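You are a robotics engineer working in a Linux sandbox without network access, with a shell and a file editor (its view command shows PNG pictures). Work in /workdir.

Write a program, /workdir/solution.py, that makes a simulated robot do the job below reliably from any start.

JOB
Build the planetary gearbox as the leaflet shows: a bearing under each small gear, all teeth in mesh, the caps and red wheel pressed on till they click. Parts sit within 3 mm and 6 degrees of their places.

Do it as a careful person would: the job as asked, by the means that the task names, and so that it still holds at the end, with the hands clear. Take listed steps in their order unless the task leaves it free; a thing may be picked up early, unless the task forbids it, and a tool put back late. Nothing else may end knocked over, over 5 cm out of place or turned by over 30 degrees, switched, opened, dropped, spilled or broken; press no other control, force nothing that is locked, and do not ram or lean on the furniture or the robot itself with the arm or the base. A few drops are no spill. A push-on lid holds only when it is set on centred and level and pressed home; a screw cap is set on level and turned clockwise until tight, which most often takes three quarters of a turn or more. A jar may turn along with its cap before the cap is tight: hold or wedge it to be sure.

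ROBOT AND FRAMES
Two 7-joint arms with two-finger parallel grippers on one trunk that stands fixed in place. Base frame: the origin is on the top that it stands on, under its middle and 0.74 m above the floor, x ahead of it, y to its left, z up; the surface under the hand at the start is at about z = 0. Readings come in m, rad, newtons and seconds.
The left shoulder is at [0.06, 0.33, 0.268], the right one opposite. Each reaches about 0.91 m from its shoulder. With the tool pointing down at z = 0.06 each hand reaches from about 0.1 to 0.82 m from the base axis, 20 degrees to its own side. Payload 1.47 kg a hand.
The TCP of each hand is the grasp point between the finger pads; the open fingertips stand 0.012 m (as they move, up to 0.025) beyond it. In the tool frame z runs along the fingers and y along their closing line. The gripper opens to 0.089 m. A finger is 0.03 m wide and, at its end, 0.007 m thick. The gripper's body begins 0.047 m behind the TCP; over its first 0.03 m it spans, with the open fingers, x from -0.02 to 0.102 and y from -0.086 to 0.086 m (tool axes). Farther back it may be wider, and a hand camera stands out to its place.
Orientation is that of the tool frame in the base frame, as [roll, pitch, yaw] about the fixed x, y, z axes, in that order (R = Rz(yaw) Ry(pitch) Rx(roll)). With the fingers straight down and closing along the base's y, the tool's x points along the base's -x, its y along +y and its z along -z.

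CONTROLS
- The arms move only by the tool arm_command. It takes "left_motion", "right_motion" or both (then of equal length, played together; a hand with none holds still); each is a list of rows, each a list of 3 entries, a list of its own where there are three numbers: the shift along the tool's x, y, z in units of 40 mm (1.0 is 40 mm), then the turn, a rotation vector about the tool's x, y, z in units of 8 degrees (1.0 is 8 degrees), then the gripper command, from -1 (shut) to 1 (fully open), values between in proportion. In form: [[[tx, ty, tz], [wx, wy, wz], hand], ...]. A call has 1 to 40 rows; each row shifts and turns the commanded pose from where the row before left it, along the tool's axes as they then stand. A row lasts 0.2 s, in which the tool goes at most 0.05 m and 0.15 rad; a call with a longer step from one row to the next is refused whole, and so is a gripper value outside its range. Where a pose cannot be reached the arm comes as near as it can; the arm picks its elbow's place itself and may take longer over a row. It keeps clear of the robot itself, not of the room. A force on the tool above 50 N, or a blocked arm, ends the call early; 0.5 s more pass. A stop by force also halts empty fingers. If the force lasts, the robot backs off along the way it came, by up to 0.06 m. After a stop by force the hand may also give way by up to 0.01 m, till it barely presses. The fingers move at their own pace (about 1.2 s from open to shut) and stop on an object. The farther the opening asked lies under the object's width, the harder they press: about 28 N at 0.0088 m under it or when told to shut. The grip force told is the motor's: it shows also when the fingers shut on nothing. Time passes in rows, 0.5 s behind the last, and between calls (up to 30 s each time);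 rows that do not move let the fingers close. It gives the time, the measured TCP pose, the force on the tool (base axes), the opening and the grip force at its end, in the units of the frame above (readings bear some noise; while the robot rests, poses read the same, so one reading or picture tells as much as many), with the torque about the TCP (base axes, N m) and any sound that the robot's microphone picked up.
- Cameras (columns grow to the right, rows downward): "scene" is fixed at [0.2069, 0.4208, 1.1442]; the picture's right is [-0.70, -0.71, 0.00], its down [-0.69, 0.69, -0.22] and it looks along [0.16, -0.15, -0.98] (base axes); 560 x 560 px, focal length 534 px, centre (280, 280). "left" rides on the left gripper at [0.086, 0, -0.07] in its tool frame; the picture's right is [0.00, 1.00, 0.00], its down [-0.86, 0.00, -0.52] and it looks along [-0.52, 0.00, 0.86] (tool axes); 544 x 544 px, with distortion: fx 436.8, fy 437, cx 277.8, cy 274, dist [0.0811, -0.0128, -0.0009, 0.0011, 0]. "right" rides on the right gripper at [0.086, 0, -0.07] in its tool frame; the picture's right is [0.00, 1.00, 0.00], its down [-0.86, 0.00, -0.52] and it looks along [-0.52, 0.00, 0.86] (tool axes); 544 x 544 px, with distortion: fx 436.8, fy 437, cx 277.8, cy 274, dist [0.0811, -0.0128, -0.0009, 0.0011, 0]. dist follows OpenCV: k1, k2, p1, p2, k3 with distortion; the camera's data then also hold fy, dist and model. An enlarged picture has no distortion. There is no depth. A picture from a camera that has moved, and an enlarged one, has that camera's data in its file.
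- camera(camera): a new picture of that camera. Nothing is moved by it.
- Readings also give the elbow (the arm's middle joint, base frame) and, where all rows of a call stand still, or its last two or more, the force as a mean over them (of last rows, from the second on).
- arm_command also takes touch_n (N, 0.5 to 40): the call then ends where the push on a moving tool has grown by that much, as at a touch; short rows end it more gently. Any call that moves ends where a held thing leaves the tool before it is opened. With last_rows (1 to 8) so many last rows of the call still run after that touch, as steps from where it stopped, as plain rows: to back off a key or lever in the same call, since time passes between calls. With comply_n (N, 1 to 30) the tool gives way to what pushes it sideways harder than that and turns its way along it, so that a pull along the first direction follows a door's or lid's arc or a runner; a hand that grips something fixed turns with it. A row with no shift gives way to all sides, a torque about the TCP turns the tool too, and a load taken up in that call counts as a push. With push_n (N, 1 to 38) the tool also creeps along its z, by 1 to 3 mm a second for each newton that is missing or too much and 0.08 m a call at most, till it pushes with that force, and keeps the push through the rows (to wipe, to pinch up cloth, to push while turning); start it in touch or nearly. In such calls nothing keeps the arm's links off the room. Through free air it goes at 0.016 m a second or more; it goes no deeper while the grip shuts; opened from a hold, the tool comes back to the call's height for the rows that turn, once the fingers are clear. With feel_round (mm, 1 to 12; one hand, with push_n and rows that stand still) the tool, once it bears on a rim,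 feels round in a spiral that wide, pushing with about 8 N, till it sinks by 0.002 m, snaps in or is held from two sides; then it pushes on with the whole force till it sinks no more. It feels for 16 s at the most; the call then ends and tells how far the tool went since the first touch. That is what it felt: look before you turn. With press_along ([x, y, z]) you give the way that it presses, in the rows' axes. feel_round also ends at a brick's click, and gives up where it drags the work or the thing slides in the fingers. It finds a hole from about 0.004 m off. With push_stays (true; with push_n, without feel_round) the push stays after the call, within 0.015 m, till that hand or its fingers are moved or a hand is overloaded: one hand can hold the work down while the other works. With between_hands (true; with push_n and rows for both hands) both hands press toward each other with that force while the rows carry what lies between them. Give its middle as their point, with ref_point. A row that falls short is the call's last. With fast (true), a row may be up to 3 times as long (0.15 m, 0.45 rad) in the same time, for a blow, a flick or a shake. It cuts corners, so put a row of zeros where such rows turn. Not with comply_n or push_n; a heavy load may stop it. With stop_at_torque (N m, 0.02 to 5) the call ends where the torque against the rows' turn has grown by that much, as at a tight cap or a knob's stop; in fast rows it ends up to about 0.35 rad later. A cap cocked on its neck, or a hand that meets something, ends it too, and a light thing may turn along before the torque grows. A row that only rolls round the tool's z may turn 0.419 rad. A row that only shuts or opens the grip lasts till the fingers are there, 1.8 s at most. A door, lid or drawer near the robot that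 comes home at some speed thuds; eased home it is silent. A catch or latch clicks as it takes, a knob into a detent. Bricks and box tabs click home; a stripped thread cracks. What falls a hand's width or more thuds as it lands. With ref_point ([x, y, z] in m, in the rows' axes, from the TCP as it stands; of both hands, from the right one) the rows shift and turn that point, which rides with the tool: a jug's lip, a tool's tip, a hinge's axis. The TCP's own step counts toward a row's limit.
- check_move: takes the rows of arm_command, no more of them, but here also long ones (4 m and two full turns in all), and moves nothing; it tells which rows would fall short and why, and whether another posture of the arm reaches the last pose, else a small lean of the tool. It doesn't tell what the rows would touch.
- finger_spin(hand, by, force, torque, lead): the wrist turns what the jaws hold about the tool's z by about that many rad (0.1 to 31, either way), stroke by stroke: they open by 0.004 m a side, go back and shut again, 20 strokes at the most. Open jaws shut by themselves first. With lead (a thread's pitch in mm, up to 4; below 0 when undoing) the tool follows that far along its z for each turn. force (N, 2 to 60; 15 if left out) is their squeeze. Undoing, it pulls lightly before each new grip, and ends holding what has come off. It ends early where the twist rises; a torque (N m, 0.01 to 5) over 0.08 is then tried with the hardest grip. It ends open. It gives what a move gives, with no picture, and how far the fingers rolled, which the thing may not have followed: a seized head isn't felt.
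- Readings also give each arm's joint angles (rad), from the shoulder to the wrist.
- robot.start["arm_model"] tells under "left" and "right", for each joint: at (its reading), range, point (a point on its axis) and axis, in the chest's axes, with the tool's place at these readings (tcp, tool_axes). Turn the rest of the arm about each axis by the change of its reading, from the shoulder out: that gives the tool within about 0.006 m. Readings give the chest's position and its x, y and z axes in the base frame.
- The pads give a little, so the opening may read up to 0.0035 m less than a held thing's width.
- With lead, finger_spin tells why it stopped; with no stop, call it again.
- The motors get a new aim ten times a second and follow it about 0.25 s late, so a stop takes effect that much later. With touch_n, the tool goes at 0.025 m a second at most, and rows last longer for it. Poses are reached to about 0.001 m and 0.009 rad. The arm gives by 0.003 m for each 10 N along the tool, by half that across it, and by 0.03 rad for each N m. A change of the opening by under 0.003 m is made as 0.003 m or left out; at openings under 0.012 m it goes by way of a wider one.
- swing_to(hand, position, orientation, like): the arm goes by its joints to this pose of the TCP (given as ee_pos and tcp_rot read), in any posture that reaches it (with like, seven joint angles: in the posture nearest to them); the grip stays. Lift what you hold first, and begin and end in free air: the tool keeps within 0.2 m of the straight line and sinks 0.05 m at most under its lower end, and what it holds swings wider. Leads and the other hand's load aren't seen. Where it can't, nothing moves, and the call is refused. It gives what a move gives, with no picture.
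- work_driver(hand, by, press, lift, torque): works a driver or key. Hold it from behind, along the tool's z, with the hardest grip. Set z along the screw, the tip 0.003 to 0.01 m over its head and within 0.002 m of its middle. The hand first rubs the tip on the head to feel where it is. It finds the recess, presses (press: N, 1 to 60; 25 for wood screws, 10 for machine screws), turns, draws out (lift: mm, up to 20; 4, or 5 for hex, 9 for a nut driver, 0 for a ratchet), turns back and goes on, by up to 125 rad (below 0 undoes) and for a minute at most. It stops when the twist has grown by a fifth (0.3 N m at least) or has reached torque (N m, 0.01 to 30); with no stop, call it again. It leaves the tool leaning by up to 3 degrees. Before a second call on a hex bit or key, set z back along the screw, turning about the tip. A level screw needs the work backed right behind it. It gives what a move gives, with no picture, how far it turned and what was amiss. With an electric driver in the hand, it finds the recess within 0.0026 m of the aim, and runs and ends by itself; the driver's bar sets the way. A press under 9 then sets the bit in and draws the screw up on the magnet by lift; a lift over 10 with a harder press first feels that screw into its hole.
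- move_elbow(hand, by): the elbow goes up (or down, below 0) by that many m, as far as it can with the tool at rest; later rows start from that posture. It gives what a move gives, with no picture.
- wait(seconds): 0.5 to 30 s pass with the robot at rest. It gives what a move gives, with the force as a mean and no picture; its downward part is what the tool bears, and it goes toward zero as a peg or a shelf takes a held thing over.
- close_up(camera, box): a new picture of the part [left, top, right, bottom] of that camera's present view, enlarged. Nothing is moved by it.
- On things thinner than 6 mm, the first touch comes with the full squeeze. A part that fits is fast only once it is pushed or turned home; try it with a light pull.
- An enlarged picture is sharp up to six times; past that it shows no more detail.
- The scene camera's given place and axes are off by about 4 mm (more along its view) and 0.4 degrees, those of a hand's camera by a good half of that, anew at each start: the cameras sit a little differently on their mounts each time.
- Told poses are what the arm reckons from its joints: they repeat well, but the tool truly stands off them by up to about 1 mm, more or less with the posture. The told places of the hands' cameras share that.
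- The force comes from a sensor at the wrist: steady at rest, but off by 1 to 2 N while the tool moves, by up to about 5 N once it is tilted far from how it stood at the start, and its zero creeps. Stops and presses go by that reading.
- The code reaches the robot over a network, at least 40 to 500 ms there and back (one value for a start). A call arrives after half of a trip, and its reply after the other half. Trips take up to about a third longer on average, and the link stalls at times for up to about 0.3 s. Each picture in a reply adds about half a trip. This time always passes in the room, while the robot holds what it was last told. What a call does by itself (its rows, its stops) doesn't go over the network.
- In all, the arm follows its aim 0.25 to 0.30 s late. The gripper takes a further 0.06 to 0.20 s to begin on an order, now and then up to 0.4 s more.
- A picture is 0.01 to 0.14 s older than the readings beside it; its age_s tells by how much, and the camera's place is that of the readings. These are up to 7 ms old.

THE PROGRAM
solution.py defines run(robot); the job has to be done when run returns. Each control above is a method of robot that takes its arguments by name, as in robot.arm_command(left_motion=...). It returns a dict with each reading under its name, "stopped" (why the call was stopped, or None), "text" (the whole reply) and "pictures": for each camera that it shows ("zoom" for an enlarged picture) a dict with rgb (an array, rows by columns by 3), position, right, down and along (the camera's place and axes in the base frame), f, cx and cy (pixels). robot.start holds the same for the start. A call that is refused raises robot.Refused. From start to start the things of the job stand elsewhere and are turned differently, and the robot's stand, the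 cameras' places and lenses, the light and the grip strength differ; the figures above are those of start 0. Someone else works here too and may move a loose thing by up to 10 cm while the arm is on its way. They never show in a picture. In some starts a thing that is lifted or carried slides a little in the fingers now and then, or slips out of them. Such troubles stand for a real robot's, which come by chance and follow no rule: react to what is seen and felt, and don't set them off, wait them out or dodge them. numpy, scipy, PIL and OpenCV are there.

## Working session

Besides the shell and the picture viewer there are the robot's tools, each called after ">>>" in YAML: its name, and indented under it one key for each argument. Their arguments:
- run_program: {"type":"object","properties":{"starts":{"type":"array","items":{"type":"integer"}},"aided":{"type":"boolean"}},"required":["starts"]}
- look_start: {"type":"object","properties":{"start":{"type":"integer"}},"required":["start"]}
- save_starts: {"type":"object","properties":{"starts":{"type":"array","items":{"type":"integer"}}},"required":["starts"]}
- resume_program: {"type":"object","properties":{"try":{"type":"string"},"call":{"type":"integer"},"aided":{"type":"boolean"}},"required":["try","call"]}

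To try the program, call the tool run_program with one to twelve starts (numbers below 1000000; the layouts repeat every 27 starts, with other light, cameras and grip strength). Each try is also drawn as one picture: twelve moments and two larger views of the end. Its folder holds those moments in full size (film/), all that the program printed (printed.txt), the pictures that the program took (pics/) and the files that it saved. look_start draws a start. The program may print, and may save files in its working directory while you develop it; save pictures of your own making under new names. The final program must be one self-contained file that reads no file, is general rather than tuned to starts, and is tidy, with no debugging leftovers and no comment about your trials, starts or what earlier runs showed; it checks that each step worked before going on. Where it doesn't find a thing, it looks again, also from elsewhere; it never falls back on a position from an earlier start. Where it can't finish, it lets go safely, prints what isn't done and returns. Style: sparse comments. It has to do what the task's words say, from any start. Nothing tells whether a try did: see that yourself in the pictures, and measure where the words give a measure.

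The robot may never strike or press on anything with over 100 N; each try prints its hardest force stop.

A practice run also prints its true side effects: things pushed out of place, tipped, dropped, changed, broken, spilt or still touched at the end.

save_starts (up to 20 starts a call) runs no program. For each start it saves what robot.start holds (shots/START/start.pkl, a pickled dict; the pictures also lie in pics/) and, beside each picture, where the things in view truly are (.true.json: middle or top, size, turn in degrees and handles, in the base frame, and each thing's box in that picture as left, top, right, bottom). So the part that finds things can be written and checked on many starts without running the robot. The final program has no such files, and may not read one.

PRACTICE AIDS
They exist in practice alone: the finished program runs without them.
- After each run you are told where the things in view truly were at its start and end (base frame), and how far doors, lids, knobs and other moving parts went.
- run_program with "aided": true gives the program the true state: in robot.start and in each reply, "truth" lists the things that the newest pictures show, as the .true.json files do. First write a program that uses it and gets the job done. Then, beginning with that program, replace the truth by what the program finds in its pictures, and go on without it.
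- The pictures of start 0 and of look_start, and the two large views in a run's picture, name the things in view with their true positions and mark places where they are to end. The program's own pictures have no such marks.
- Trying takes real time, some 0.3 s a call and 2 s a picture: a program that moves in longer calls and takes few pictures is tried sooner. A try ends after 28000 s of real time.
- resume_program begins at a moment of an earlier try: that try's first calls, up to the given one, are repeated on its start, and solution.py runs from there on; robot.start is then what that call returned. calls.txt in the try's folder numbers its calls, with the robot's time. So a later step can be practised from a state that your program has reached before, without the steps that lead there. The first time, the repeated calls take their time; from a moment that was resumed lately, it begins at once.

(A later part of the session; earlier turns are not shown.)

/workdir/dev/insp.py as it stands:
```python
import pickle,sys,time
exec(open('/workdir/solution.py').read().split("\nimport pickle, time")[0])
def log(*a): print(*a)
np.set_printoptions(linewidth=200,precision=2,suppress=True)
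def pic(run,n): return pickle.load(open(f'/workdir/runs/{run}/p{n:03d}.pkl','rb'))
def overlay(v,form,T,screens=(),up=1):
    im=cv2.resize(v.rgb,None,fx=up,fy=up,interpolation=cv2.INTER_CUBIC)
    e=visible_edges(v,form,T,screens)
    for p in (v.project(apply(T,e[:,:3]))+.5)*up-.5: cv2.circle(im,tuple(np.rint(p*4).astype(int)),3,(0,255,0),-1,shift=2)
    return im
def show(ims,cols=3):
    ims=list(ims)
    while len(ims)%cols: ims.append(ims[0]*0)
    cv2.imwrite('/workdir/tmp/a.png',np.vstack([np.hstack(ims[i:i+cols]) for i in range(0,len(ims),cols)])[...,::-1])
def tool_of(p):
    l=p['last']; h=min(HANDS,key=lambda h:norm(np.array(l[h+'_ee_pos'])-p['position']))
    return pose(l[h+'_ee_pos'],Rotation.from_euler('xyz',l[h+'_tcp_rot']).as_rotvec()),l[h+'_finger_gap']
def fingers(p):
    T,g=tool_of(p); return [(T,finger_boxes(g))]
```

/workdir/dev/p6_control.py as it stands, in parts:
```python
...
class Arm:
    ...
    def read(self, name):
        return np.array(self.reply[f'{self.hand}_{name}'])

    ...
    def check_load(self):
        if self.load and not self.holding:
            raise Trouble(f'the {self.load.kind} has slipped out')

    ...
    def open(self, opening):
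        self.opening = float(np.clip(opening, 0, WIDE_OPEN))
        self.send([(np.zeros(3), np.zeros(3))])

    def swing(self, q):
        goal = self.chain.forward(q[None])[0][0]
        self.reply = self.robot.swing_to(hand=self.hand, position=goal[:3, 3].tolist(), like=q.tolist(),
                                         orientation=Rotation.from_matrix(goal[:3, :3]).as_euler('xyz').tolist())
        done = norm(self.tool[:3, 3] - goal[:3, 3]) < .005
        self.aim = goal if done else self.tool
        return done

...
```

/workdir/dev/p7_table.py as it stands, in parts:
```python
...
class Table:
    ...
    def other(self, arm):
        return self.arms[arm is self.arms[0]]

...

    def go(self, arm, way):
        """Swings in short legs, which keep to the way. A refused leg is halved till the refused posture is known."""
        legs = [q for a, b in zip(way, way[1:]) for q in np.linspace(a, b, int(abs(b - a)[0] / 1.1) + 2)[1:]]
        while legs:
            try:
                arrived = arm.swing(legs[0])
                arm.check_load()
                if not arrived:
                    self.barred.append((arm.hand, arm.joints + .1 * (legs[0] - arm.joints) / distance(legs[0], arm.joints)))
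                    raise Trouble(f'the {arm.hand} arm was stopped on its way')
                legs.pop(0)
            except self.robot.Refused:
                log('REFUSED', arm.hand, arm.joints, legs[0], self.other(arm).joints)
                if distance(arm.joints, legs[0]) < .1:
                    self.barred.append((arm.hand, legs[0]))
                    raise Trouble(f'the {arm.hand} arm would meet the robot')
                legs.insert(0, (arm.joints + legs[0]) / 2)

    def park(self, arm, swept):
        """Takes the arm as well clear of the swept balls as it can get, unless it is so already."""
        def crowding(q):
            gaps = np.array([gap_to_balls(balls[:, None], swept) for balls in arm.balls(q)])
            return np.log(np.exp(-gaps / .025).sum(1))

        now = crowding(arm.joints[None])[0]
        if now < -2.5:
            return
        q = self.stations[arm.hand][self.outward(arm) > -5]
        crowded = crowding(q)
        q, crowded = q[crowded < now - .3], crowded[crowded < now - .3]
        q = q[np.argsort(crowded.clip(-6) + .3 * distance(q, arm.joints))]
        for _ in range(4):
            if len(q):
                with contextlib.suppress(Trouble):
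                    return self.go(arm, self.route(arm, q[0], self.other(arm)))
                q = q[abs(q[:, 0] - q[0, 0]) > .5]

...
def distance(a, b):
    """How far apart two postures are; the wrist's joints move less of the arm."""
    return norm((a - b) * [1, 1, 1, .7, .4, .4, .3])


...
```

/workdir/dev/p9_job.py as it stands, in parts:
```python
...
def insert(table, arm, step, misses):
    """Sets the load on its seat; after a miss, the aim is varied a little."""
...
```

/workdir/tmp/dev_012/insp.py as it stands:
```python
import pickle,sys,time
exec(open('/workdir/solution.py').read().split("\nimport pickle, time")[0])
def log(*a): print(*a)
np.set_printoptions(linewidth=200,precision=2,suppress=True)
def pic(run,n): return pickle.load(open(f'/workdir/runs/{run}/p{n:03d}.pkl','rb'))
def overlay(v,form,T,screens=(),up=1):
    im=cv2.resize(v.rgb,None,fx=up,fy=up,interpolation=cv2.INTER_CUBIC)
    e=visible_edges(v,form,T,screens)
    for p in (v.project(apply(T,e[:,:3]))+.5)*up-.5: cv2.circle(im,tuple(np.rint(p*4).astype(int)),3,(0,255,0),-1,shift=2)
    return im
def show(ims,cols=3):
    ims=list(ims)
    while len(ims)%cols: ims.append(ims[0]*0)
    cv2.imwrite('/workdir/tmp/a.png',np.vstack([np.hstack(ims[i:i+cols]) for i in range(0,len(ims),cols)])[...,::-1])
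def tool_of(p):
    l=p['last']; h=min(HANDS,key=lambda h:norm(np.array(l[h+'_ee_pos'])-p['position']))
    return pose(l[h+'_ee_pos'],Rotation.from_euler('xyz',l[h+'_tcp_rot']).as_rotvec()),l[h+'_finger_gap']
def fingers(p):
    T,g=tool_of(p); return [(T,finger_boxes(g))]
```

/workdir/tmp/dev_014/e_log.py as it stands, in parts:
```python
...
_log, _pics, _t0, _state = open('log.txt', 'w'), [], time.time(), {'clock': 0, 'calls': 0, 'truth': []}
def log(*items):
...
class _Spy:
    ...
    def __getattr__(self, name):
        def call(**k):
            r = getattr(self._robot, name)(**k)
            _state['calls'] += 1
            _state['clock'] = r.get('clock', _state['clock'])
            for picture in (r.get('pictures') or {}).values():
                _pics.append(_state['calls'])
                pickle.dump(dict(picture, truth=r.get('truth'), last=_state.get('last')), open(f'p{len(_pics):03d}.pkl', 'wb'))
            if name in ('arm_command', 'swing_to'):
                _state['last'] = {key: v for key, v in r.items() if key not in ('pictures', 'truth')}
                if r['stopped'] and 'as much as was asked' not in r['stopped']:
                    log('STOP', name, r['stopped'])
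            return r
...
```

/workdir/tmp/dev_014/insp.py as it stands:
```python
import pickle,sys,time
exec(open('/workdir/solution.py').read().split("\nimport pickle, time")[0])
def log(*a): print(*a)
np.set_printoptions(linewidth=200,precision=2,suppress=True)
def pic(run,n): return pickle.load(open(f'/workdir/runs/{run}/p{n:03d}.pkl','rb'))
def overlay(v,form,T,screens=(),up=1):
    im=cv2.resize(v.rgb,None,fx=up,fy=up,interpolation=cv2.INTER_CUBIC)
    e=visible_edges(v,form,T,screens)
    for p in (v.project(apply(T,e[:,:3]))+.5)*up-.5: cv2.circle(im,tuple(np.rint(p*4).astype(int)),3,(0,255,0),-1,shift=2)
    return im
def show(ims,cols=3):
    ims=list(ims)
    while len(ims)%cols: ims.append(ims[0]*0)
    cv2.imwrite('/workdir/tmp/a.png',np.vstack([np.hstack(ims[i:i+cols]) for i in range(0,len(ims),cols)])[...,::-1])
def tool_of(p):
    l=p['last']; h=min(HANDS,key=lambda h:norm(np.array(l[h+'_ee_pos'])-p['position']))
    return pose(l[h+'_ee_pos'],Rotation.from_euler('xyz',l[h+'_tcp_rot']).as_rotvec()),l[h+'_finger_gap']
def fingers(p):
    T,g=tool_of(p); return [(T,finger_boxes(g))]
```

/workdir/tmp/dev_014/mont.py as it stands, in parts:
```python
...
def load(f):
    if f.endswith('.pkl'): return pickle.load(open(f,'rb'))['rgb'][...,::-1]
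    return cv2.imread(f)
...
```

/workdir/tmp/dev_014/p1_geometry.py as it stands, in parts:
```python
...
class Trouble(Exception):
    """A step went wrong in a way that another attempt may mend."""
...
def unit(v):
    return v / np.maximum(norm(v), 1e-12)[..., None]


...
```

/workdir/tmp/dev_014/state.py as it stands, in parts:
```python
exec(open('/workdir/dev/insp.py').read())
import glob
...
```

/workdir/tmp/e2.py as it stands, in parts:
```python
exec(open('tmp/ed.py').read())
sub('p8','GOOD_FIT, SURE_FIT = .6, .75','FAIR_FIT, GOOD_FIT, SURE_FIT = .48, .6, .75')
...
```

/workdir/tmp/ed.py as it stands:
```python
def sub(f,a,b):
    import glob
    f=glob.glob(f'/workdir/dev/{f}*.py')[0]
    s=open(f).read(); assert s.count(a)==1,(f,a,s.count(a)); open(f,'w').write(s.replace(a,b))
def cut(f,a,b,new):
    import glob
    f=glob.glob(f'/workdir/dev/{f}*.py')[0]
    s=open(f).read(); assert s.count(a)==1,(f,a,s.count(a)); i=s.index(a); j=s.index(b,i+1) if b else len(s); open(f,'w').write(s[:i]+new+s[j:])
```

```bash
cd /workdir; cat > tmp/e1.py <<'EOF'
exec(open('tmp/ed.py').read())
cut('p7', '    def go(self, arm, way):', '    def park(', '''    def go(self, arm, way):
        """Swings in short legs, which keep to the way. A refused leg is halved till the refused posture is known."""
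        legs = [q for a, b in zip(way, way[1:]) for q in np.linspace(a, b, int(abs(b - a)[0] / 1.1) + 2)[1:]]
        refusals = 0
        while legs:
            try:
                arrived = arm.swing(legs[0])
                arm.check_load()
                if not arrived:
                    self.barred.append((arm.hand, arm.joints + .1 * unit(legs[0] - arm.joints)))
                    raise Trouble(f'the {arm.hand} arm was stopped on its way')
                legs.pop(0)
            except self.robot.Refused:
                log('REFUSED', arm.hand, arm.joints, legs[0], self.other(arm).joints)
                refusals += 1
                if distance(arm.joints, legs[0]) < .1 or refusals > 4:
                    self.barred.append((arm.hand, legs[0]))
                    raise Trouble(f'the {arm.hand} arm would meet the robot')
                legs.insert(0, (arm.joints + legs[0]) / 2)

''')
s=open('dev/e_log.py').read()
s=s.replace("""        def call(**k):
            r =""","""        def call(**k):
            _state['all'] = _state.get('all', 0) + 1
            if _state['all'] > 2200 or time.time() - _t0 > 4500:
                log('BUDGET')
                raise SystemExit('budget')
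            r =""")
open('dev/e_log.py','w').write(s)
EOF
python tmp/e1.py; grep -v "REFUSED" runs/015_start80/log.txt | wc -l; for s in 63 64 68 71 72 73 74 77 78 79; do echo == $s; grep -E 'INJECT|TROUBLE' runs/015_start$s/log.txt | cut -d']' -f2- | cut -c1-60 | grep -v 'slipped out' | sed 's/ \[.*//' | uniq -c | head -24 | tr '\n' ';' | sed 's/  */ /g; s/TROUBLE//g'; echo; done
```

```text
28
== 63
 1 INJECT early bearing; 1 INJECT early sun; 1  the fingers met something above the planet; 1 INJECT early ring; 2 INJECT early spacer; 1  there is no way to bring the spacer to its place; 1 INJECT early cap; 1  what looked like a cap is none; 1  the cap lies otherwise than it seemed; 1  what looked like a cap is none; 1  the cap lies otherwise than it seemed; 2  what looked like a cap is none; 1  the cap lies otherwise than it seemed; 1  what looked like a cap is none; 1  the cap lies otherwise than it seemed; 1  there is no way to bring the cap to its place; 1  the cap lies otherwise than it seemed; 1  there is no way to bring the cap to its place; 1  the cap lies otherwise than it seemed; 1  there is no way to bring the cap to its place; 1  the cap lies otherwise than it seemed; 1  what looked like a cap is none; 2  the cap lies otherwise than it seemed; 1  what looked like a cap is none;
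== 64
 1 INJECT early planet; 22  what looked like a planet is none;
== 68
 1  the bearing does not go in; 1 INJECT early spacer; 1  the spacer lies otherwise than it seemed; 1  the spacer is no longer there; 2 INJECT early cap; 1  the cap lies otherwise than it seemed; 2  there is no way to bring the cap to its place; 1  the cap lies otherwise than it seemed; 1  there is no way to bring the cap to its place; 1  the cap lies otherwise than it seemed; 1  there is no way to bring the cap to its place; 1  the cap lies otherwise than it seemed; 1  there is no way to bring the cap to its place; 1  the cap lies otherwise than it seemed; 1  there is no way to bring the cap to its place; 1  the cap lies otherwise than it seemed; 1  there is no way to bring the cap to its place; 1  the cap lies otherwise than it seemed; 2  there is no way to bring the cap to its place; 1  the cap lies otherwise than it seemed; 1  there is no way to bring the cap to its place; 1  the cap lies otherwise than it seemed; 2  there is no way to bring the cap to its place; 1  the cap lies otherwise than it seemed;
== 71
 1 INJECT early bearing; 1 INJECT early sun; 1  the planet does not go in; 1 INJECT early planet; 1  the planet does not go in; 1 INJECT early spacer; 2  there is no way to bring the spacer to its place; 1  the spacer lies otherwise than it seemed; 1  there is no way to bring the spacer to its place; 1  the spacer lies otherwise than it seemed; 1  there is no way to bring the spacer to its place; 1  the spacer is no longer there; 1  the spacer lies otherwise than it seemed; 1  there is no way to bring the spacer to its place; 1  the spacer lies otherwise than it seemed; 1  there is no way to bring the spacer to its place; 1  the spacer is no longer there; 1  the spacer lies otherwise than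 it seemed; 1  there is no way to bring the spacer to its place; 1  the spacer is no longer there; 1  the spacer lies otherwise than it seemed; 1  there is no way to bring the spacer to its place; 1  the spacer is no longer there; 2  the spacer lies otherwise than it seemed;
== 72
 1  the sun is not between the fingers; 1  the sun is no longer there; 1 INJECT early sun; 21  there is no way to bring the sun to its place;
== 73
 1 INJECT early sun; 2  the planet does not go in; 1 INJECT early planet; 1  what looked like a planet is none; 20  the planet does not go in;
== 74
 1 INJECT early planet; 1  the planet is not between the fingers; 1  the planet is no longer there; 2 INJECT early spacer; 4  what looked like a spacer is none; 2  the spacer lies otherwise than it seemed; 1 INJECT early cap; 1  the cap lies otherwise than it seemed; 1 INJECT early cap; 1  the cap lies otherwise than it seemed; 1  there is no way to bring the cap to its place; 1  the cap lies otherwise than it seemed; 1  there is no way to bring the cap to its place; 2  the cap lies otherwise than it seemed; 1  there is no way to bring the cap to its place; 1  the cap lies otherwise than it seemed; 1  there is no way to bring the cap to its place; 1  the cap lies otherwise than it seemed; 1  there is no way to bring the cap to its place; 1  the cap lies otherwise than it seemed; 1  there is no way to bring the cap to its place; 1  the cap lies otherwise than it seemed; 1  there is no way to bring the cap to its place; 2  the cap lies otherwise than it seemed;
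== 77
 1 INJECT early bearing; 1 INJECT early sun; 1  the sun is no longer there; 1 INJECT early planet; 1  the planet lies otherwise than it seemed; 1  there is no way to bring the planet to its place; 1  the planet lies otherwise than it seemed; 1  there is no way to bring the planet to its place; 1  the planet lies otherwise than it seemed; 1  there is no way to bring the planet to its place; 1  the planet lies otherwise than it seemed; 1  there is no way to bring the planet to its place; 1  the planet lies otherwise than it seemed; 1  there is no way to bring the planet to its place; 1  the planet lies otherwise than it seemed; 1  there is no way to bring the planet to its place; 1  the planet lies otherwise than it seemed; 1  there is no way to bring the planet to its place; 1  the planet lies otherwise than it seemed; 1  there is no way to bring the planet to its place; 1  the planet lies otherwise than it seemed; 1  there is no way to bring the planet to its place; 1  the planet lies otherwise than it seemed; 1  there is no way to bring the planet to its place;
== 78
 1 INJECT early sun; 1 INJECT early planet; 25  what looked like a planet is none;
== 79
 1 INJECT early bearing; 1  the planet is not between the fingers; 1  the planet is no longer there; 1 INJECT early planet; 1  the planet lies otherwise than it seemed; 1  there is no way to bring the planet to its place; 1  the planet lies otherwise than it seemed; 1  there is no way to bring the planet to its place; 1  the planet lies otherwise than it seemed; 1  there is no way to bring the planet to its place; 1  the planet lies otherwise than it seemed; 1  there is no way to bring the planet to its place; 1  the planet lies otherwise than it seemed; 1  there is no way to bring the planet to its place; 1  the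 planet lies otherwise than it seemed; 1  there is no way to bring the planet to its place; 1  the planet lies otherwise than it seemed; 1  there is no way to bring the planet to its place; 1  the planet lies otherwise than it seemed; 1  there is no way to bring the planet to its place; 1  the planet lies otherwise than it seemed; 1  there is no way to bring the planet to its place; 1  the planet lies otherwise than it seemed; 1  there is no way to bring the planet to its place;
```

```bash
cd /workdir; cat dev/p3_arms.py
```

```text
# ---------------------------------------------------------------- the robot's shape and reach

WIDE_OPEN = .0889
DOWN = pose(turn=(0, np.pi, 0))
MAST = np.array([drum(50, 0, 40), drum(42, 40, 85)] + [drum(34, 80, 105, (x, 0)) for x in span(.056, .028)])
POLE = np.array([[-.01 - .25 * h, 0, .1 + h, .026] for h in np.arange(0, .72, .03)] + [[-.17, 0, .88, .13]])


def tip_reach(gap):
    """How far the fingertips stand beyond the TCP."""
    return np.sqrt(.055 ** 2 - (gap / 2 - .009) ** 2) - .0297


def tool_at(tips, yaw, pitch=0., gap=0.):
    """The tool's pose with its fingertips' middle at tips and its camera side toward yaw."""
    return pose(tips, yaw * UP) @ pose(turn=(np.pi, 0, 0)) @ pose(turn=(0, pitch, 0)) @ pose(-tip_reach(gap) * UP)


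def finger_boxes(gap):
    tip, y = tip_reach(gap), gap / 2
    return np.array([[(-.016, y, tip - .06), (.016, y + .015, tip)], [(-.016, -y - .015, tip - .06), (.016, -y, tip)]])


def gripper_balls(gap):
    """Rows of x, y, z, radius in the tool frame."""
    tip, y = tip_reach(gap), gap / 2
    across = span(.012, .004)
    finger = [(x, y + .0035, tip - h, .0036) for x in across for h in (.0036, .008)]
    finger += [(x, y + .007, tip - h, .0074) for x in span(.009, .0045) for h in np.arange(.015, .05, .007)]
    knuckle = np.array([0, .061 + .36 * (gap - .02), -.045 - .36 * (gap - .02), .011])
    finger += list(np.linspace((0, y + .01, tip - .05, .014), knuckle - (0, .008, 0, 0), 5))
    body = [(0, y, z, r) for y in (.012, .03) for z, r in ((-.073, .031), (-.1, .034), (-.135, .038))]
    half = np.array(finger + body)
    rest = [(.093, 0, -.084, .023), (.068, 0, -.105, .011), (.05, 0, -.117, .011), (-.042, 0, -.094, .022),
            (-.042, 0, -.112, .022), (0, 0, -.175, .05)]
    return np.vstack([half, half * [1, -1, 1, 1], rest])


GRIPPER_HULL = [(0, 0, -.02, .06), (0, 0, -.1, .075), (.085, 0, -.085, .035), (0, 0, -.175, .05)]


def shape_balls(form):
    """Small balls on the outside of a shape."""
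    rims = [rim(max(r / MM - 2, .1), z / MM, (x, y, 0), max(int(r / MM), 1))[:, :3]
            for x, y, r, low, high, _ in form.drums for z in (low + .002, high - .002)]
    points = np.vstack(rims)
    return np.c_[points, np.full(len(points), .002)]


def carried(T, balls):
    """The balls at each of the poses T."""
    at = balls[:, :3] @ np.swapaxes(T[..., :3, :3], -1, -2) + T[..., None, :3, 3]
    return np.concatenate([at, np.broadcast_to(balls[:, 3:], at.shape[:-1] + (1,))], -1)


class Chain:
    """One arm's kinematics, for many postures at once."""

    def __init__(self, start, hand):
        model = start['arm_model'][hand]
        chest = pose(start['chest position'])
        chest[:3, :3] = np.transpose(start['chest axes'])
        self.zero, self.limits = np.array(model['at']), np.array(model['range'])
        self.points, self.axes = apply(chest, model['point']), unit(np.array(model['axis']) @ chest[:3, :3].T)
        self.tool = chest @ pose(model['tcp'], turn_of(np.transpose(model['tool_axes'])))
        self.signs = np.where(np.arange(7) % 2, 1, np.sign(self.axes[0, 2]))
        self.shoulder = self.points[0]

    def forward(self, q):
        """Tool poses, and each joint's point and axis."""
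        T = np.tile(np.eye(4), (len(q), 1, 1))
        points, axes = [], []
        for point, axis, angle in zip(self.points, self.axes, (q - self.zero).T):
            points.append(T[:, :3, :3] @ point + T[:, :3, 3])
            axes.append(T[:, :3, :3] @ axis)
            joint = np.tile(np.eye(4), (len(q), 1, 1))
            joint[:, :3, :3] = Rotation.from_rotvec(angle[:, None] * axis).as_matrix()
            joint[:, :3, 3] = point - joint[:, :3, :3] @ point
            T = T @ joint
        return T @ self.tool, np.stack(points, 1), np.stack(axes, 1)

    def solve(self, tools):
        """Elbow-up postures for the tool poses, and which of them are comfortably within range."""
        tools = np.asarray(tools)
        out = tools[:, :3, 3] - .247 * tools[:, :3, 2] - self.shoulder
        azimuth = np.arctan2(out[:, 1], out[:, 0])
        q = np.tile([0, 0, 0, 2.1, 0, 1.2, 0], (len(tools), 1))
        q[:, 0], q[:, 6] = azimuth, wrap(azimuth - np.arctan2(tools[:, 1, 0], tools[:, 0, 0]))
        q *= self.signs
        for _ in range(18):
            T, points, axes = self.forward(q)
            error = np.c_[tools[:, :3, 3] - T[:, :3, 3], turn_of(tools[:, :3, :3] @ np.swapaxes(T[:, :3, :3], 1, 2))]
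            J = np.concatenate([np.cross(axes, T[:, None, :3, 3] - points), axes], -1)
            J[:, 2] = 0
            step = (J @ np.linalg.solve(np.swapaxes(J, 1, 2) @ J + 2e-5 * np.eye(6), error[..., None]))[..., 0]
            q += step / np.maximum(abs(step).max(1, keepdims=True) / .4, 1)
        q[:, 6] = wrap(q[:, 6])
        return q, (norm(error) < 3e-4) & self.comfortable(q)

    def comfortable(self, q):
        room = np.minimum(q - self.limits[:, 0], self.limits[:, 1] - q)
        return (room > [.1, .1, 0, .015, .1, .1, .2]).all(1) & (q[:, 3] > .62) & (q[:, 5] > .25)

    def balls(self, q):
        """Balls that cover the links, from the shoulder's bulge to the wrist."""
        _, p, a = self.forward(q)
        foot = lambda point, i: p[:, i] + a[:, i] * ((point - p[:, i]) * a[:, i]).sum(-1, keepdims=True)
        corners = [p[:, 1], p[:, 2], p[:, 3], foot(p[:, 3], 4), p[:, 5], foot(p[:, 5], 6), p[:, 6],
                   p[:, 1] + .06 * self.signs[0] * a[:, 1]]
        links = ((0, 7, 1, .095), (0, 1, 5, .075), (1, 2, 1, .085), (2, 3, 1, .07), (3, 4, 7, .06), (4, 5, 2, .055),
                 (5, 6, 2, .047))
        return np.stack([np.c_[corners[i] + s * (corners[j] - corners[i]), np.full(len(q), r)]
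                         for i, j, n, r in links for s in np.arange(1, n + 1) / n], 1)

    def around(self, radius, height, azimuth, turn, pitch=0.):
        """A tool pose by its place round the shoulder; turn is that of the camera's side from outward."""
        return tool_at(self.shoulder * (1, 1, 0) + radius * heading(azimuth) + height * UP, azimuth + turn, pitch)

    def column(self):
        return np.array([drum(66, 0, 14, self.shoulder), drum(53, 0, 200, self.shoulder), drum(75, 170, 330, self.shoulder),
                         drum(26, 0, 55, self.shoulder - (.085, 0, 0))])


def gap_to_drums(balls, drums):
    """For each pose, the least distance of its balls to the drums."""
    r = apart(balls[..., None, :], drums)
    side = np.maximum(r - drums[:, 2], np.where(drums[:, 5] > 0, drums[:, 5] - r, -1))
    rise = np.maximum(balls[..., 2:3] - drums[:, 4], drums[:, 3] - balls[..., 2:3])
    distance = np.hypot(side.clip(0), rise.clip(0)) + np.maximum(side, rise).clip(None, 0)
    return (distance.min(-1) - balls[..., 3]).min(-1)


def gap_to_balls(balls, others):
    return (norm(balls[..., None, :3] - others[:, :3]) - others[:, 3] - balls[..., 3:]).min((-1, -2))


def gap_to_things(balls, things):
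    least = np.full(len(balls), 1.)
    for thing in things:
        near = norm(balls[..., :3] - thing.middle) - balls[..., 3] < thing.size + .03
        poses, which = near.any(1), near.any(0)
        if poses.any():
            local = balls[poses][:, which]
            local = np.concatenate([apply(inverse(thing.pose), local[..., :3]), local[..., 3:]], -1)
            least[poses] = np.minimum(least[poses], gap_to_drums(local, thing.shape.drums))
    return least


LEAFLET_LEAN = 60 * DEG


class Room:
    """What stands fixed. The leaflet's frame has x toward the wall behind it, which bears a shelf, and y to its left."""

    def __init__(self, leaflet, chains):
        self.leaflet, self.chains = leaflet, chains
        self.drums = np.vstack([MAST] + [c.column() for c in chains.values()])

    def local(self, points):
        return apply(inverse(self.leaflet), points)

    def gap_to_leaflet(self, points):
        x, y, z = np.moveaxis(self.local(points), -1, 0)
        out = np.stack([abs(y) - .215, z * np.cos(LEAFLET_LEAN) - x * np.sin(LEAFLET_LEAN) - .004, z - .265, x - .21], -1)
        return norm(out.clip(0)) + out.max(-1).clip(None, 0)

    def gap(self, hand, links, gripper):
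        links = links[:, 1:]
        balls = np.concatenate([links, gripper], 1)
        x, y, z = np.moveaxis(self.local(balls[..., :3]), -1, 0)
        walls = np.min([.27 - .12 * abs(y) - x, 1.02 - abs(y), np.maximum(-.05 - x, .74 - z)], 0)
        fixed = np.minimum(self.gap_to_leaflet(balls[..., :3]), walls) - balls[..., 3]
        others = np.vstack([MAST] + [c.column() for h, c in self.chains.items() if h != hand])
        robot = np.min([gap_to_drums(links[:, :-4], others), gap_to_drums(balls[:, links.shape[1] - 4:], self.drums),
                        gap_to_balls(balls, POLE)], 0)
        return np.min([fixed.min(1), robot + .003, (links[..., 2] - links[..., 3]).min(1)], 0)

    def on_table(self, points):
        x, y, _ = np.moveaxis(self.local(points), -1, 0)
        return (x > -.62) & (x < .2) & (abs(y) < .72)

    def in_sight(self, eye, points, balls):
        """Which points no leaflet, column, mast or link (balls) hides from the eye."""
        balls = np.vstack([balls, POLE])
        way = eye - points
        share = np.clip(((balls[:, :3] - points[:, None]) * way[:, None]).sum(-1) / (way * way).sum(-1)[:, None], 0, 1)
        free = (norm(points[:, None] + share[..., None] * way[:, None] - balls[:, :3]) > balls[:, 3]).all(1)
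        steps = np.minimum(np.arange(0, .28, .02)[:, None, None] / way[:, 2:], 1)
        free &= (self.gap_to_leaflet(points + steps * way) > .006).all(0)
        return free & ~behind_drums(points + MM * UP, eye, self.drums)
```

```bash
cd /workdir; for s in 63 64 68 71 72 77 78 79; do echo == $s; awk '/INJECT/{buf=""; n=0} {if(n<40){buf=buf"\n"$0; n++}} END{print buf}' runs/015_start$s/log.txt | grep -E 'INJECT|measured|plan|TROUBLE' | grep -v 'slipped out' | head -7 | cut -c1-130; done
```

```text
== 63
[477 960s p128] INJECT early cap [532.16,-359.12,120.00]
[481 965s p129] plan right [548.94,-319.52,7.50] False pitch 0.00 lean 0.00
[485 970s p131] measured cap [548.52,-320.22,0.18] yaw -96.96 lean 88.89 n 13 q 0.60
[485 970s p131] TROUBLE what looked like a cap is none
[485 970s p131] plan right [676.90,-283.87,7.50] False pitch 0.00 lean 0.00
[489 976s p133] measured cap [675.17,-283.48,7.98] yaw -0.00 lean 0.09 n 10 q 0.96
[506 1013s p136] plan right [408.61,-485.34,7.50] False pitch 0.00 lean 0.00
== 64
[197 385s p60] INJECT early planet [92.92,119.04,120.00]
[199 387s p60] LOST planet [111.90,127.20,119.90]
[199 387s p60] ---- planet 2
[201 391s p61] plan right [146.13,126.25,12.40] False pitch 0.00 lean 0.00
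[205 397s p63] measured planet [143.27,125.82,24.35] yaw 1.79 lean 0.03 n 26 q 0.42
[205 397s p63] TROUBLE what looked like a planet is none
[205 397s p63] ---- planet 3
== 68
[466 931s p128] INJECT early cap [40.01,-119.77,120.00]
[470 936s p129] plan left [57.66,-153.56,7.50] False pitch 0.00 lean 0.00
[475 943s p131] measured cap [57.60,-152.94,9.12] yaw -79.26 lean 85.70 n 13 q 0.76
[475 943s p131] TROUBLE the cap lies otherwise than it seemed
[475 943s p131] TROUBLE there is no way to bring the cap to its place
[480 956s p133] TROUBLE there is no way to bring the cap to its place
[484 966s p135] plan left [58.48,-153.28,7.50] False pitch 0.00 lean 0.00
== 71
[308 662s p89] INJECT early spacer [194.74,-73.60,120.00]
[312 668s p90] plan left [310.03,-300.09,14.50] False pitch 0.00 lean 0.00
[316 674s p92] measured spacer [309.49,-299.09,14.58] yaw -0.00 lean 0.09 n 10 q 0.97
[329 708s p95] plan right [338.98,-397.08,14.50] False pitch 0.00 lean 0.00
[336 722s p97] measured spacer [338.09,-395.33,14.79] yaw -0.00 lean 0.06 n 10 q 1.00
[354 767s p100] plan left [61.70,-59.06,14.50] True pitch 30.00 lean 0.00
[365 793s p102] measured spacer [64.30,-57.12,14.48] yaw -0.00 lean 0.13 n 1 q 0.90
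== 72
[153 288s p49] INJECT early sun [519.66,472.05,120.00]
[157 293s p50] TROUBLE there is no way to bring the sun to its place
[164 302s p53] TROUBLE there is no way to bring the sun to its place
[168 308s p55] TROUBLE there is no way to bring the sun to its place
[172 310s p57] TROUBLE there is no way to bring the sun to its place
[176 313s p59] TROUBLE there is no way to bring the sun to its place
[180 316s p61] TROUBLE there is no way to bring the sun to its place
== 77
[174 317s p56] INJECT early planet [706.95,-74.16,120.00]
[176 320s p56] LOST planet [730.60,-95.20,120.00]
[176 320s p56] ---- planet 1
[178 324s p57] plan left [740.93,95.87,12.40] True pitch 15.00 lean 0.00
[182 328s p59] measured planet [739.94,94.31,12.52] yaw -4.17 lean 0.08 n 10 q 0.89
[193 353s p60] ---- planet 2
[193 353s p60] plan left [533.29,206.57,12.40] False pitch 0.00 lean 0.00
== 78
[151 298s p48] INJECT early planet [513.39,441.01,120.00]
[153 301s p48] LOST planet [523.20,465.40,120.20]
[153 301s p48] ---- planet 1
[155 305s p49] plan left [507.36,477.44,12.40] False pitch 0.00 lean 0.00
[159 311s p51] measured planet [502.76,473.64,12.66] yaw -8.21 lean 0.05 n 12 q 0.41
[159 311s p51] TROUBLE what looked like a planet is none
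[159 311s p51] ---- planet 2
== 79
[208 392s p64] INJECT early planet [287.24,562.49,120.00]
[210 395s p64] LOST planet [316.90,533.10,119.60]
[210 395s p64] ---- planet 3
[212 397s p65] plan left [268.42,556.72,12.40] False pitch 0.00 lean 0.00
[216 402s p67] measured planet [269.18,559.76,12.46] yaw -174.97 lean 179.88 n 12 q 0.86
[216 402s p67] TROUBLE the planet lies otherwise than it seemed
[216 402s p67] ---- planet 4
```

```bash
cd /workdir; export OMP_NUM_THREADS=1 OPENBLAS_NUM_THREADS=1; cat > tmp/v1.py <<'EOF'
exec(open('dev/insp.py').read())
ims=[]
for a in sys.argv[1:]:
    s,n=a.split(':'); p=pic(f'015_start{s}',int(n)); im=cv2.resize(np.ascontiguousarray(p['rgb']),(380,380),interpolation=cv2.INTER_AREA)
    cv2.putText(im,a,(5,20),0,.6,(255,255,0),2); ims.append(im)
show(ims,4)
EOF
python tmp/v1.py 63:130 63:131 64:62 64:63 68:130 68:131 72:50 72:53 78:50 78:51 79:66 79:67; python - <<'EOF'
import pickle
p=pickle.load(open('/workdir/runs/015_start72/p050.pkl','rb'))
for t in p['truth']:
    if 'sun' in str(t): print(t)
EOF
```

```text
{'name': 'sun gear', 'centre': [0.545, 0.468, 0.014], 'size': [0.041, 0.041, 0.05], 'yaw': -139.0, 'tilt': 112, 'foot_top_z': [-0.022, 0.05]}
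```

View /workdir/tmp/a.png

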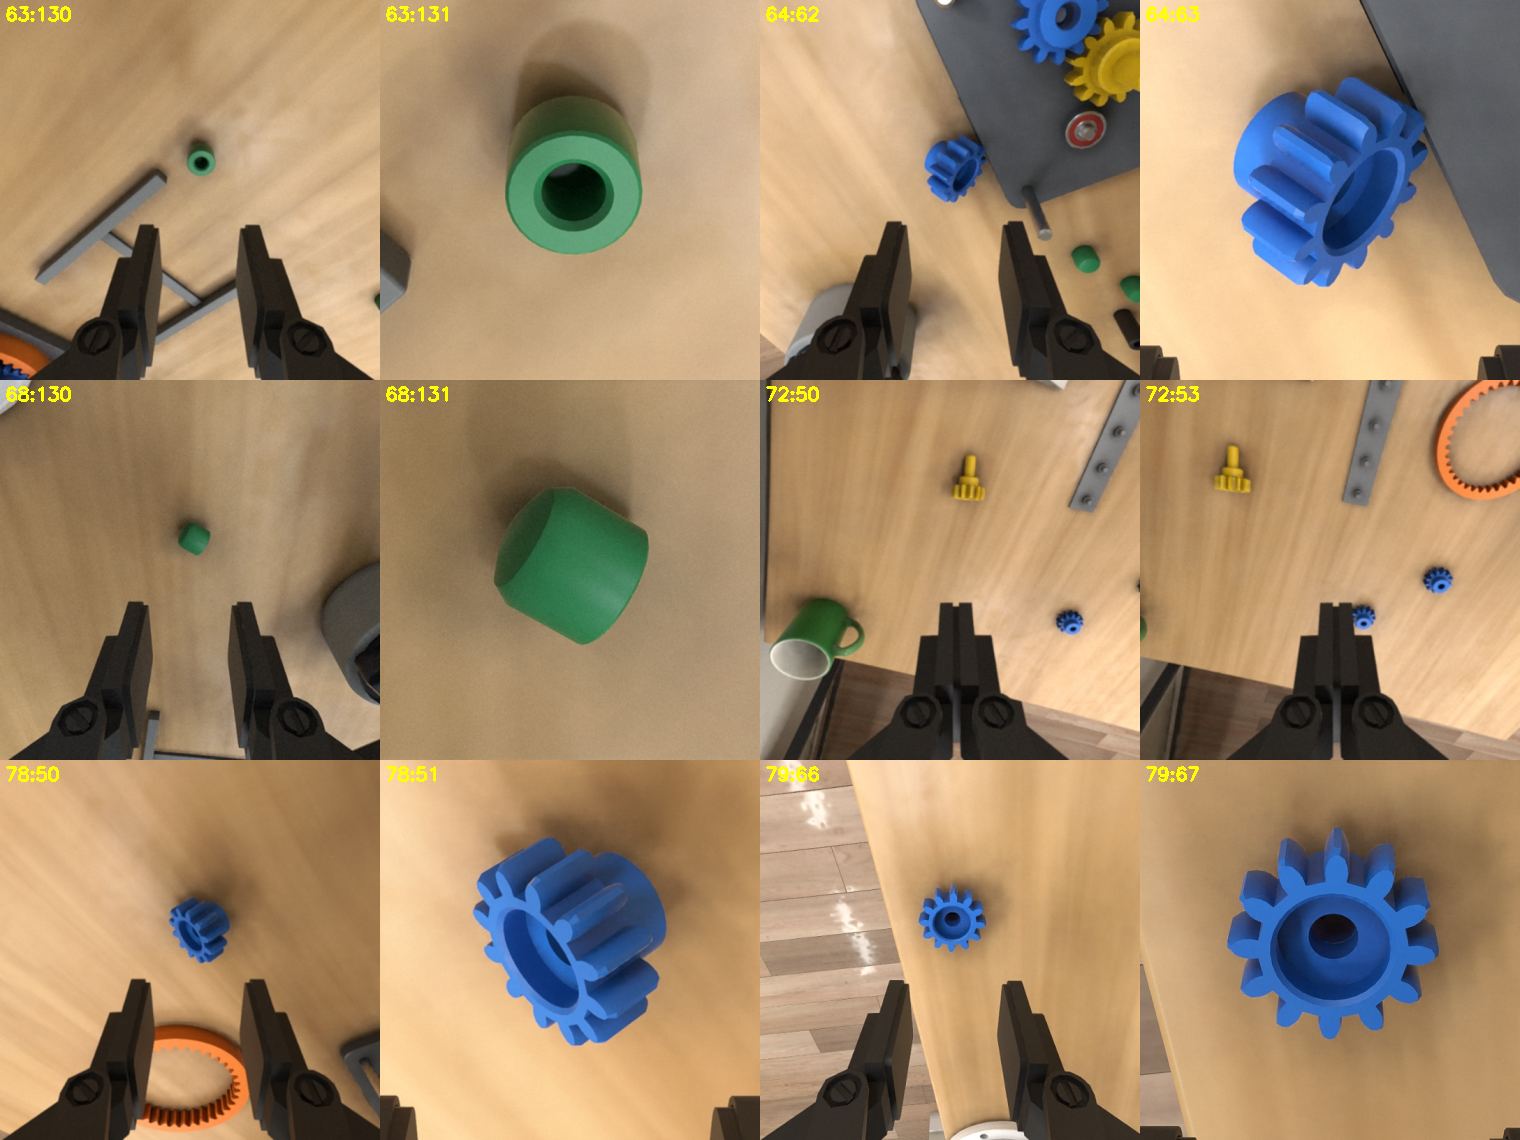

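```bash
cd /workdir; for s in 68 71 73; do echo == $s; grep -B8 -A7 -m1 'does not go in' runs/015_start$s/log.txt | cut -c1-150; done; echo == 63;  grep -B5 -A6 -m1 'fingers met' runs/015_start63/log.txt | cut -c1-150;  echo == 73;  grep -A16 'INJECT early planet' runs/015_start73/log.txt | cut -c1-150
```

```text
== 68
[69 151s p24] ---- bearing 0
[69 151s p24] plan left [575.89,293.39,15.40] False pitch 0.00 lean 0.00
[73 154s p26] measured bearing [575.71,293.05,15.41] yaw 0.00 lean 0.12 n 1 q 0.92
[76 161s p26] closed 22.00 [0.53,0.24,0.02] [0.20,0.00,0.50]
[79 166s p27] base [-0.29,0.25,-0.14] [0.23,-0.05,0.47] z -0.10 q 0.88
[79 166s p27] in hand [-0.67,-0.52,0.28] [0.15,0.03,0.00] ray 0.67 q 0.92
[81 169s p28] in hand [-0.31,-0.58,-0.09] [0.22,0.21,-0.00] ray 0.16 q 0.90
[82 172s p28] lowered 12.47 [0.85,-0.39,-12.48] [-0.47,0.20,-0.50]
[82 172s p28] TROUBLE the bearing does not go in
[83 175s p28] ---- bearing 1
[85 176s p29] base [0.04,0.03,-0.23] [0.01,0.00,-0.23] z -0.33 q 0.87
[85 176s p29] in hand [-0.85,-0.59,0.47] [0.26,-0.19,0.00] ray 0.93 q 0.92
[87 179s p30] in hand [-0.33,-0.61,-0.08] [0.22,0.10,-0.00] ray 0.18 q 0.90
[88 182s p30] lowered 10.78 [0.30,0.49,-10.77] [-0.06,-0.08,-0.10]
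[89 186s p30]   again -0.22 [0.33,0.31,0.23] [-0.33,-0.13,-0.90]
[92 190s p31] seated [0.40,0.34,0.31] [0.17,-0.07,-0.00] q 0.91
== 71
[183 378s p57] plan left [246.97,538.60,12.40] False pitch 0.00 lean 0.00
[188 386s p59] measured planet [246.88,538.72,12.56] yaw 10.44 lean 0.12 n 11 q 0.89
[191 398s p59] closed 22.70 [0.26,0.22,0.29] [0.00,-0.10,-0.20]
[196 408s p60] base [0.11,-0.32,-0.28] [-0.27,-0.15,-0.73] z -0.16 q 0.78
[196 408s p60] in hand [-1.95,-0.33,1.07] [0.20,-0.72,-0.53] ray 2.10 q 0.75
[198 412s p61] in hand [-1.44,-0.47,0.66] [0.25,-0.63,-0.29] ray 1.46 q 0.79
[199 416s p61] lowered 5.74 [0.02,-0.38,-5.74] [0.13,0.25,0.10]
[200 418s p61]   again 5.24 [0.27,-0.20,-5.24] [0.20,0.37,0.60]
[200 418s p61] TROUBLE the planet does not go in
[201 420s p61] ---- planet 1
[201 420s p61] INJECT early planet [184.66,28.03,120.62]
[203 424s p61] TROUBLE the planet has slipped out
[203 424s p61] LOST planet [203.40,2.40,120.10]
[203 424s p61] ---- planet 2
[205 426s p62] plan left [196.97,-4.68,12.40] False pitch 0.00 lean 0.00
[209 432s p64] measured planet [203.91,-0.32,24.60] yaw -11.04 lean 0.09 n 25 q 0.87
== 73
[147 270s p49] plan left [339.20,403.90,12.40] False pitch 0.00 lean 0.00
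[151 274s p51] measured planet [333.82,403.01,12.45] yaw 8.86 lean 0.13 n 1 q 0.92
[154 281s p51] closed 22.80 [-0.17,0.03,-0.49] [0.30,-0.50,-0.20]
[158 287s p52] base [-0.07,0.18,-0.21] [-0.17,0.06,0.60] z 0.01 q 0.83
[158 287s p52] in hand [-1.20,-0.53,0.93] [0.08,-0.37,0.00] ray 1.49 q 0.75
[160 291s p53] in hand [-0.93,-0.60,0.71] [0.12,-0.46,0.21] ray 1.15 q 0.79
[161 294s p53] lowered 5.34 [-0.02,-0.15,-5.34] [-0.06,0.41,-0.10]
[162 296s p53]   again 5.04 [0.36,0.23,-5.04] [0.10,0.80,0.50]
[162 296s p53] TROUBLE the planet does not go in
[163 298s p53] ---- planet 1
[165 299s p54] base [0.03,-0.69,-0.04] [0.02,-0.07,0.24] z -0.03 q 0.81
[165 299s p54] in hand [-1.41,-0.55,0.80] [0.43,-2.68,0.47] ray 1.53 q 0.73
[167 303s p55] in hand [-1.11,-0.65,0.56] [0.74,-2.67,0.84] ray 1.16 q 0.78
[168 307s p55] lowered 5.65 [-0.13,0.29,-5.66] [0.10,0.58,-0.09]
[169 308s p55]   again 5.25 [-0.30,0.11,-5.27] [-0.09,0.28,-0.40]
[169 308s p55] TROUBLE the planet does not go in
== 63
[226 451s p63] lowered -0.30 [0.15,-0.02,0.31] [-0.27,0.11,-0.90]
[229 454s p64] seated [0.20,-0.31,0.10] [0.01,-0.11,-0.02] q 0.92
[230 454s p65] ---- planet 0
[230 454s p65] plan left [146.14,250.38,12.40] True pitch 30.00 lean 0.00
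[234 463s p67] measured planet [146.85,247.98,12.70] yaw -12.50 lean 0.17 n 1 q 0.97
[236 469s p67] TROUBLE the fingers met something above the planet
[237 472s p67] ---- planet 1
[237 472s p67] plan right [146.85,247.98,12.70] True pitch 15.04 lean 0.17
[249 494s p69] measured planet [146.20,248.42,12.67] yaw -12.39 lean 0.09 n 1 q 0.92
[252 502s p69] closed 22.10 [-0.17,-0.04,1.17] [-0.30,-0.10,-0.10]
[255 507s p70] in hand [-0.16,0.02,0.70] [-0.16,-0.47,-0.58] ray 0.66 q 0.75
[257 514s p70] set down -0.15 drop 0.00
== 73
[170 311s p55] INJECT early planet [256.39,41.84,120.04]
[172 313s p55] TROUBLE the planet has slipped out
[172 313s p55] LOST planet [291.20,47.40,119.80]
[172 313s p55] ---- planet 3
[174 315s p56] plan right [240.26,25.57,12.40] False pitch 0.00 lean 0.00
[180 324s p58] measured planet [246.93,27.38,15.58] yaw -5.81 lean 10.74 n 27 q 0.44
[180 324s p58] TROUBLE what looked like a planet is none
[180 324s p58] ---- planet 4
[180 324s p58] plan left [258.02,419.30,12.40] False pitch 0.00 lean 0.00
[184 346s p60] measured planet [258.11,419.59,12.46] yaw 4.44 lean 0.11 n 10 q 0.93
[187 355s p60] closed 22.80 [0.21,-0.14,-0.10] [0.30,-0.50,0.00]
[192 364s p61] base [-0.32,0.26,0.01] [-0.11,0.14,-1.45] z -0.02 q 0.68
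[192 364s p61] in hand [-0.62,-0.21,0.32] [0.05,-0.20,0.09] ray 0.65 q 0.77
[194 368s p62] in hand [-0.55,-0.23,0.39] [0.20,4.12,1.61] ray 0.65 q 0.74
[195 369s p62] lowered 32.70 [-6.34,-3.88,-32.34] [0.41,-1.20,-1.24]
[195 369s p62] TROUBLE the planet does not go in
[196 371s p62] ---- planet 5
```

```bash
cd /workdir; export OMP_NUM_THREADS=1 OPENBLAS_NUM_THREADS=1; for f in runs/01[245]_start*/log.txt; do awk -v f=$f '/---- /{k=$5} /in hand/{h=$6" "$7} /lowered/{if(k=="planet"){printf "%s %s %s lowered %s", substr(f,6,11), $3, h, $5; getline; while($4=="again"){printf " %s", $5; getline}; print ""}}' $f; done | awk '$6>1.5' | cut -c1-120; python tmp/v1.py 73:52 73:53 73:55 71:61 73:58 71:64 63:66 63:67
```

```text
012_start54 p44] [-0.61,0.21,1.11] [-0.10,-0.35,-0.09] lowered 5.06 0.06
012_start57 p56] [-0.55,-0.04,0.15] [-0.01,-0.62,0.30] lowered 5.76 0.26
012_start58 p51] [-0.60,0.30,0.70] [0.05,-0.48,0.03] lowered 5.06 0.16
012_start58 p57] [0.37,0.35,-1.13] [-0.04,-0.47,-0.21] lowered 5.21 4.71
012_start58 p63] [-0.11,0.35,0.41] [-0.13,-0.46,0.32] lowered 4.87 -0.33
012_start59 p49] [-0.42,0.13,-2.58] [-0.10,-0.71,-0.08] lowered 5.25 4.45
012_start59 p58] [-0.96,-0.47,0.85] [0.03,-0.62,0.02] lowered 5.09 -0.21
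014_start28 p71] [-0.50,0.06,0.69] [-0.05,-0.32,-0.51] lowered 5.16 0.16
014_start35 p60] [-0.93,-0.03,0.20] [-0.03,-0.35,-0.09] lowered 5.22 0.22
014_start35 p69] [-0.70,0.35,0.43] [0.14,-0.16,0.25] lowered 4.75 -0.25
014_start42 p47] [-0.23,0.66,0.35] [-0.11,-0.46,-0.10] lowered 4.88 -0.22
014_start50 p52] [-1.09,0.41,0.73] [0.06,-0.53,0.05] lowered 4.91 4.01
014_start56 p50] [-0.46,0.45,0.42] [0.16,-0.38,0.17] lowered 5.41 0.01
014_start59 p50] [-0.24,-0.16,-1.17] [-0.00,-0.49,-0.07] lowered 5.58 5.58
014_start59 p52] [-0.22,-0.18,-1.18] [0.07,-0.49,-0.04] lowered 4.43 4.13
014_start60 p79] [-0.78,-0.36,-0.01] [-0.04,-0.27,-0.23] lowered 4.87 -0.23
014_start60 p98] [-1.09,-0.48,0.46] [-0.01,-0.47,0.15] lowered 5.55 -0.25
014_start62 p66] [0.05,0.50,0.20] [0.00,0.05,-0.42] lowered 4.81 -0.19
014_start66 p45] [-1.50,-0.36,0.85] [0.10,-0.49,-0.51] lowered 4.65 -0.05
014_start66 p57] [-1.22,-0.41,0.81] [0.24,-0.29,0.01] lowered 11.80 4.80 -0.40
015_start68 p57] [-0.75,-0.36,0.53] [-0.04,-0.31,-0.19] lowered 4.76 -0.74
015_start71 p61] [-1.44,-0.47,0.66] [0.25,-0.63,-0.29] lowered 5.74 5.24
015_start71 p66] [0.17,-0.62,0.88] [0.03,-0.52,0.27] lowered 5.67 5.27
015_start73 p53] [-0.93,-0.60,0.71] [0.12,-0.46,0.21] lowered 5.34 5.04
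015_start73 p55] [-1.11,-0.65,0.56] [0.74,-2.67,0.84] lowered 5.65 5.25
015_start73 p62] [-0.55,-0.23,0.39] [0.20,4.12,1.61] lowered 32.70
015_start73 p64] [-0.50,-0.25,0.33] [0.44,4.16,1.87] lowered 33.49
015_start73 p66] [-0.51,-0.24,0.32] [0.42,4.20,2.00] lowered 33.58
015_start73 p71] [-0.55,-0.17,0.36] [0.40,-5.99,2.29] lowered 32.20
015_start73 p73] [-0.61,-0.15,0.19] [0.24,-7.09,2.62] lowered 34.01
015_start73 p78] [-1.47,-0.51,-0.09] [0.26,-5.93,2.00] lowered 32.25
015_start73 p80] [-1.60,-0.53,-0.11] [0.37,-6.92,2.33] lowered 33.54
015_start73 p85] [-1.33,-0.90,-0.19] [0.08,-5.44,2.43] lowered 32.30
015_start73 p87] [-1.45,-0.94,-0.18] [0.32,-6.39,2.52] lowered 33.34
015_start73 p92] [0.24,-0.09,0.47] [0.17,2.93,1.16] lowered 32.59
015_start73 p94] [0.36,-0.07,-0.13] [0.25,4.91,2.46] lowered 32.63
015_start73 p99] [-1.10,-1.09,0.10] [0.04,-4.58,1.90] lowered 32.28
015_start73 p101] [-1.34,-1.08,-0.35] [0.03,-7.39,2.86] lowered 33.49
015_start73 p106] [-0.88,-1.06,0.16] [0.06,-3.89,1.30] lowered 32.63
015_start73 p108] [-1.15,-1.08,-0.28] [0.09,-6.37,2.46] lowered 33.69
015_start73 p113] [0.37,-0.49,0.01] [0.41,2.61,0.70] lowered 33.19
015_start73 p115] [0.34,-0.45,-0.20] [0.25,2.55,1.17] lowered 33.27
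015_start73 p120] [-1.17,-0.34,-0.13] [-0.40,-4.66,-0.80] lowered 32.85
015_start73 p122] [-1.28,-0.37,-0.34] [0.08,-5.37,-1.41] lowered 33.12
015_start73 p127] [-1.09,-0.56,0.17] [-0.45,-3.41,-0.89] lowered 32.79
015_start74 p75] [-0.76,-0.27,0.61] [-0.11,-0.69,-0.21] lowered 5.53 -0.17
015_start78 p61] [-0.18,0.52,0.57] [0.02,-0.15,0.15] lowered 4.90 -0.20
015_start79 p71] [-0.06,0.35,0.64] [0.18,-0.59,0.03] lowered 4.87 -0.23
```

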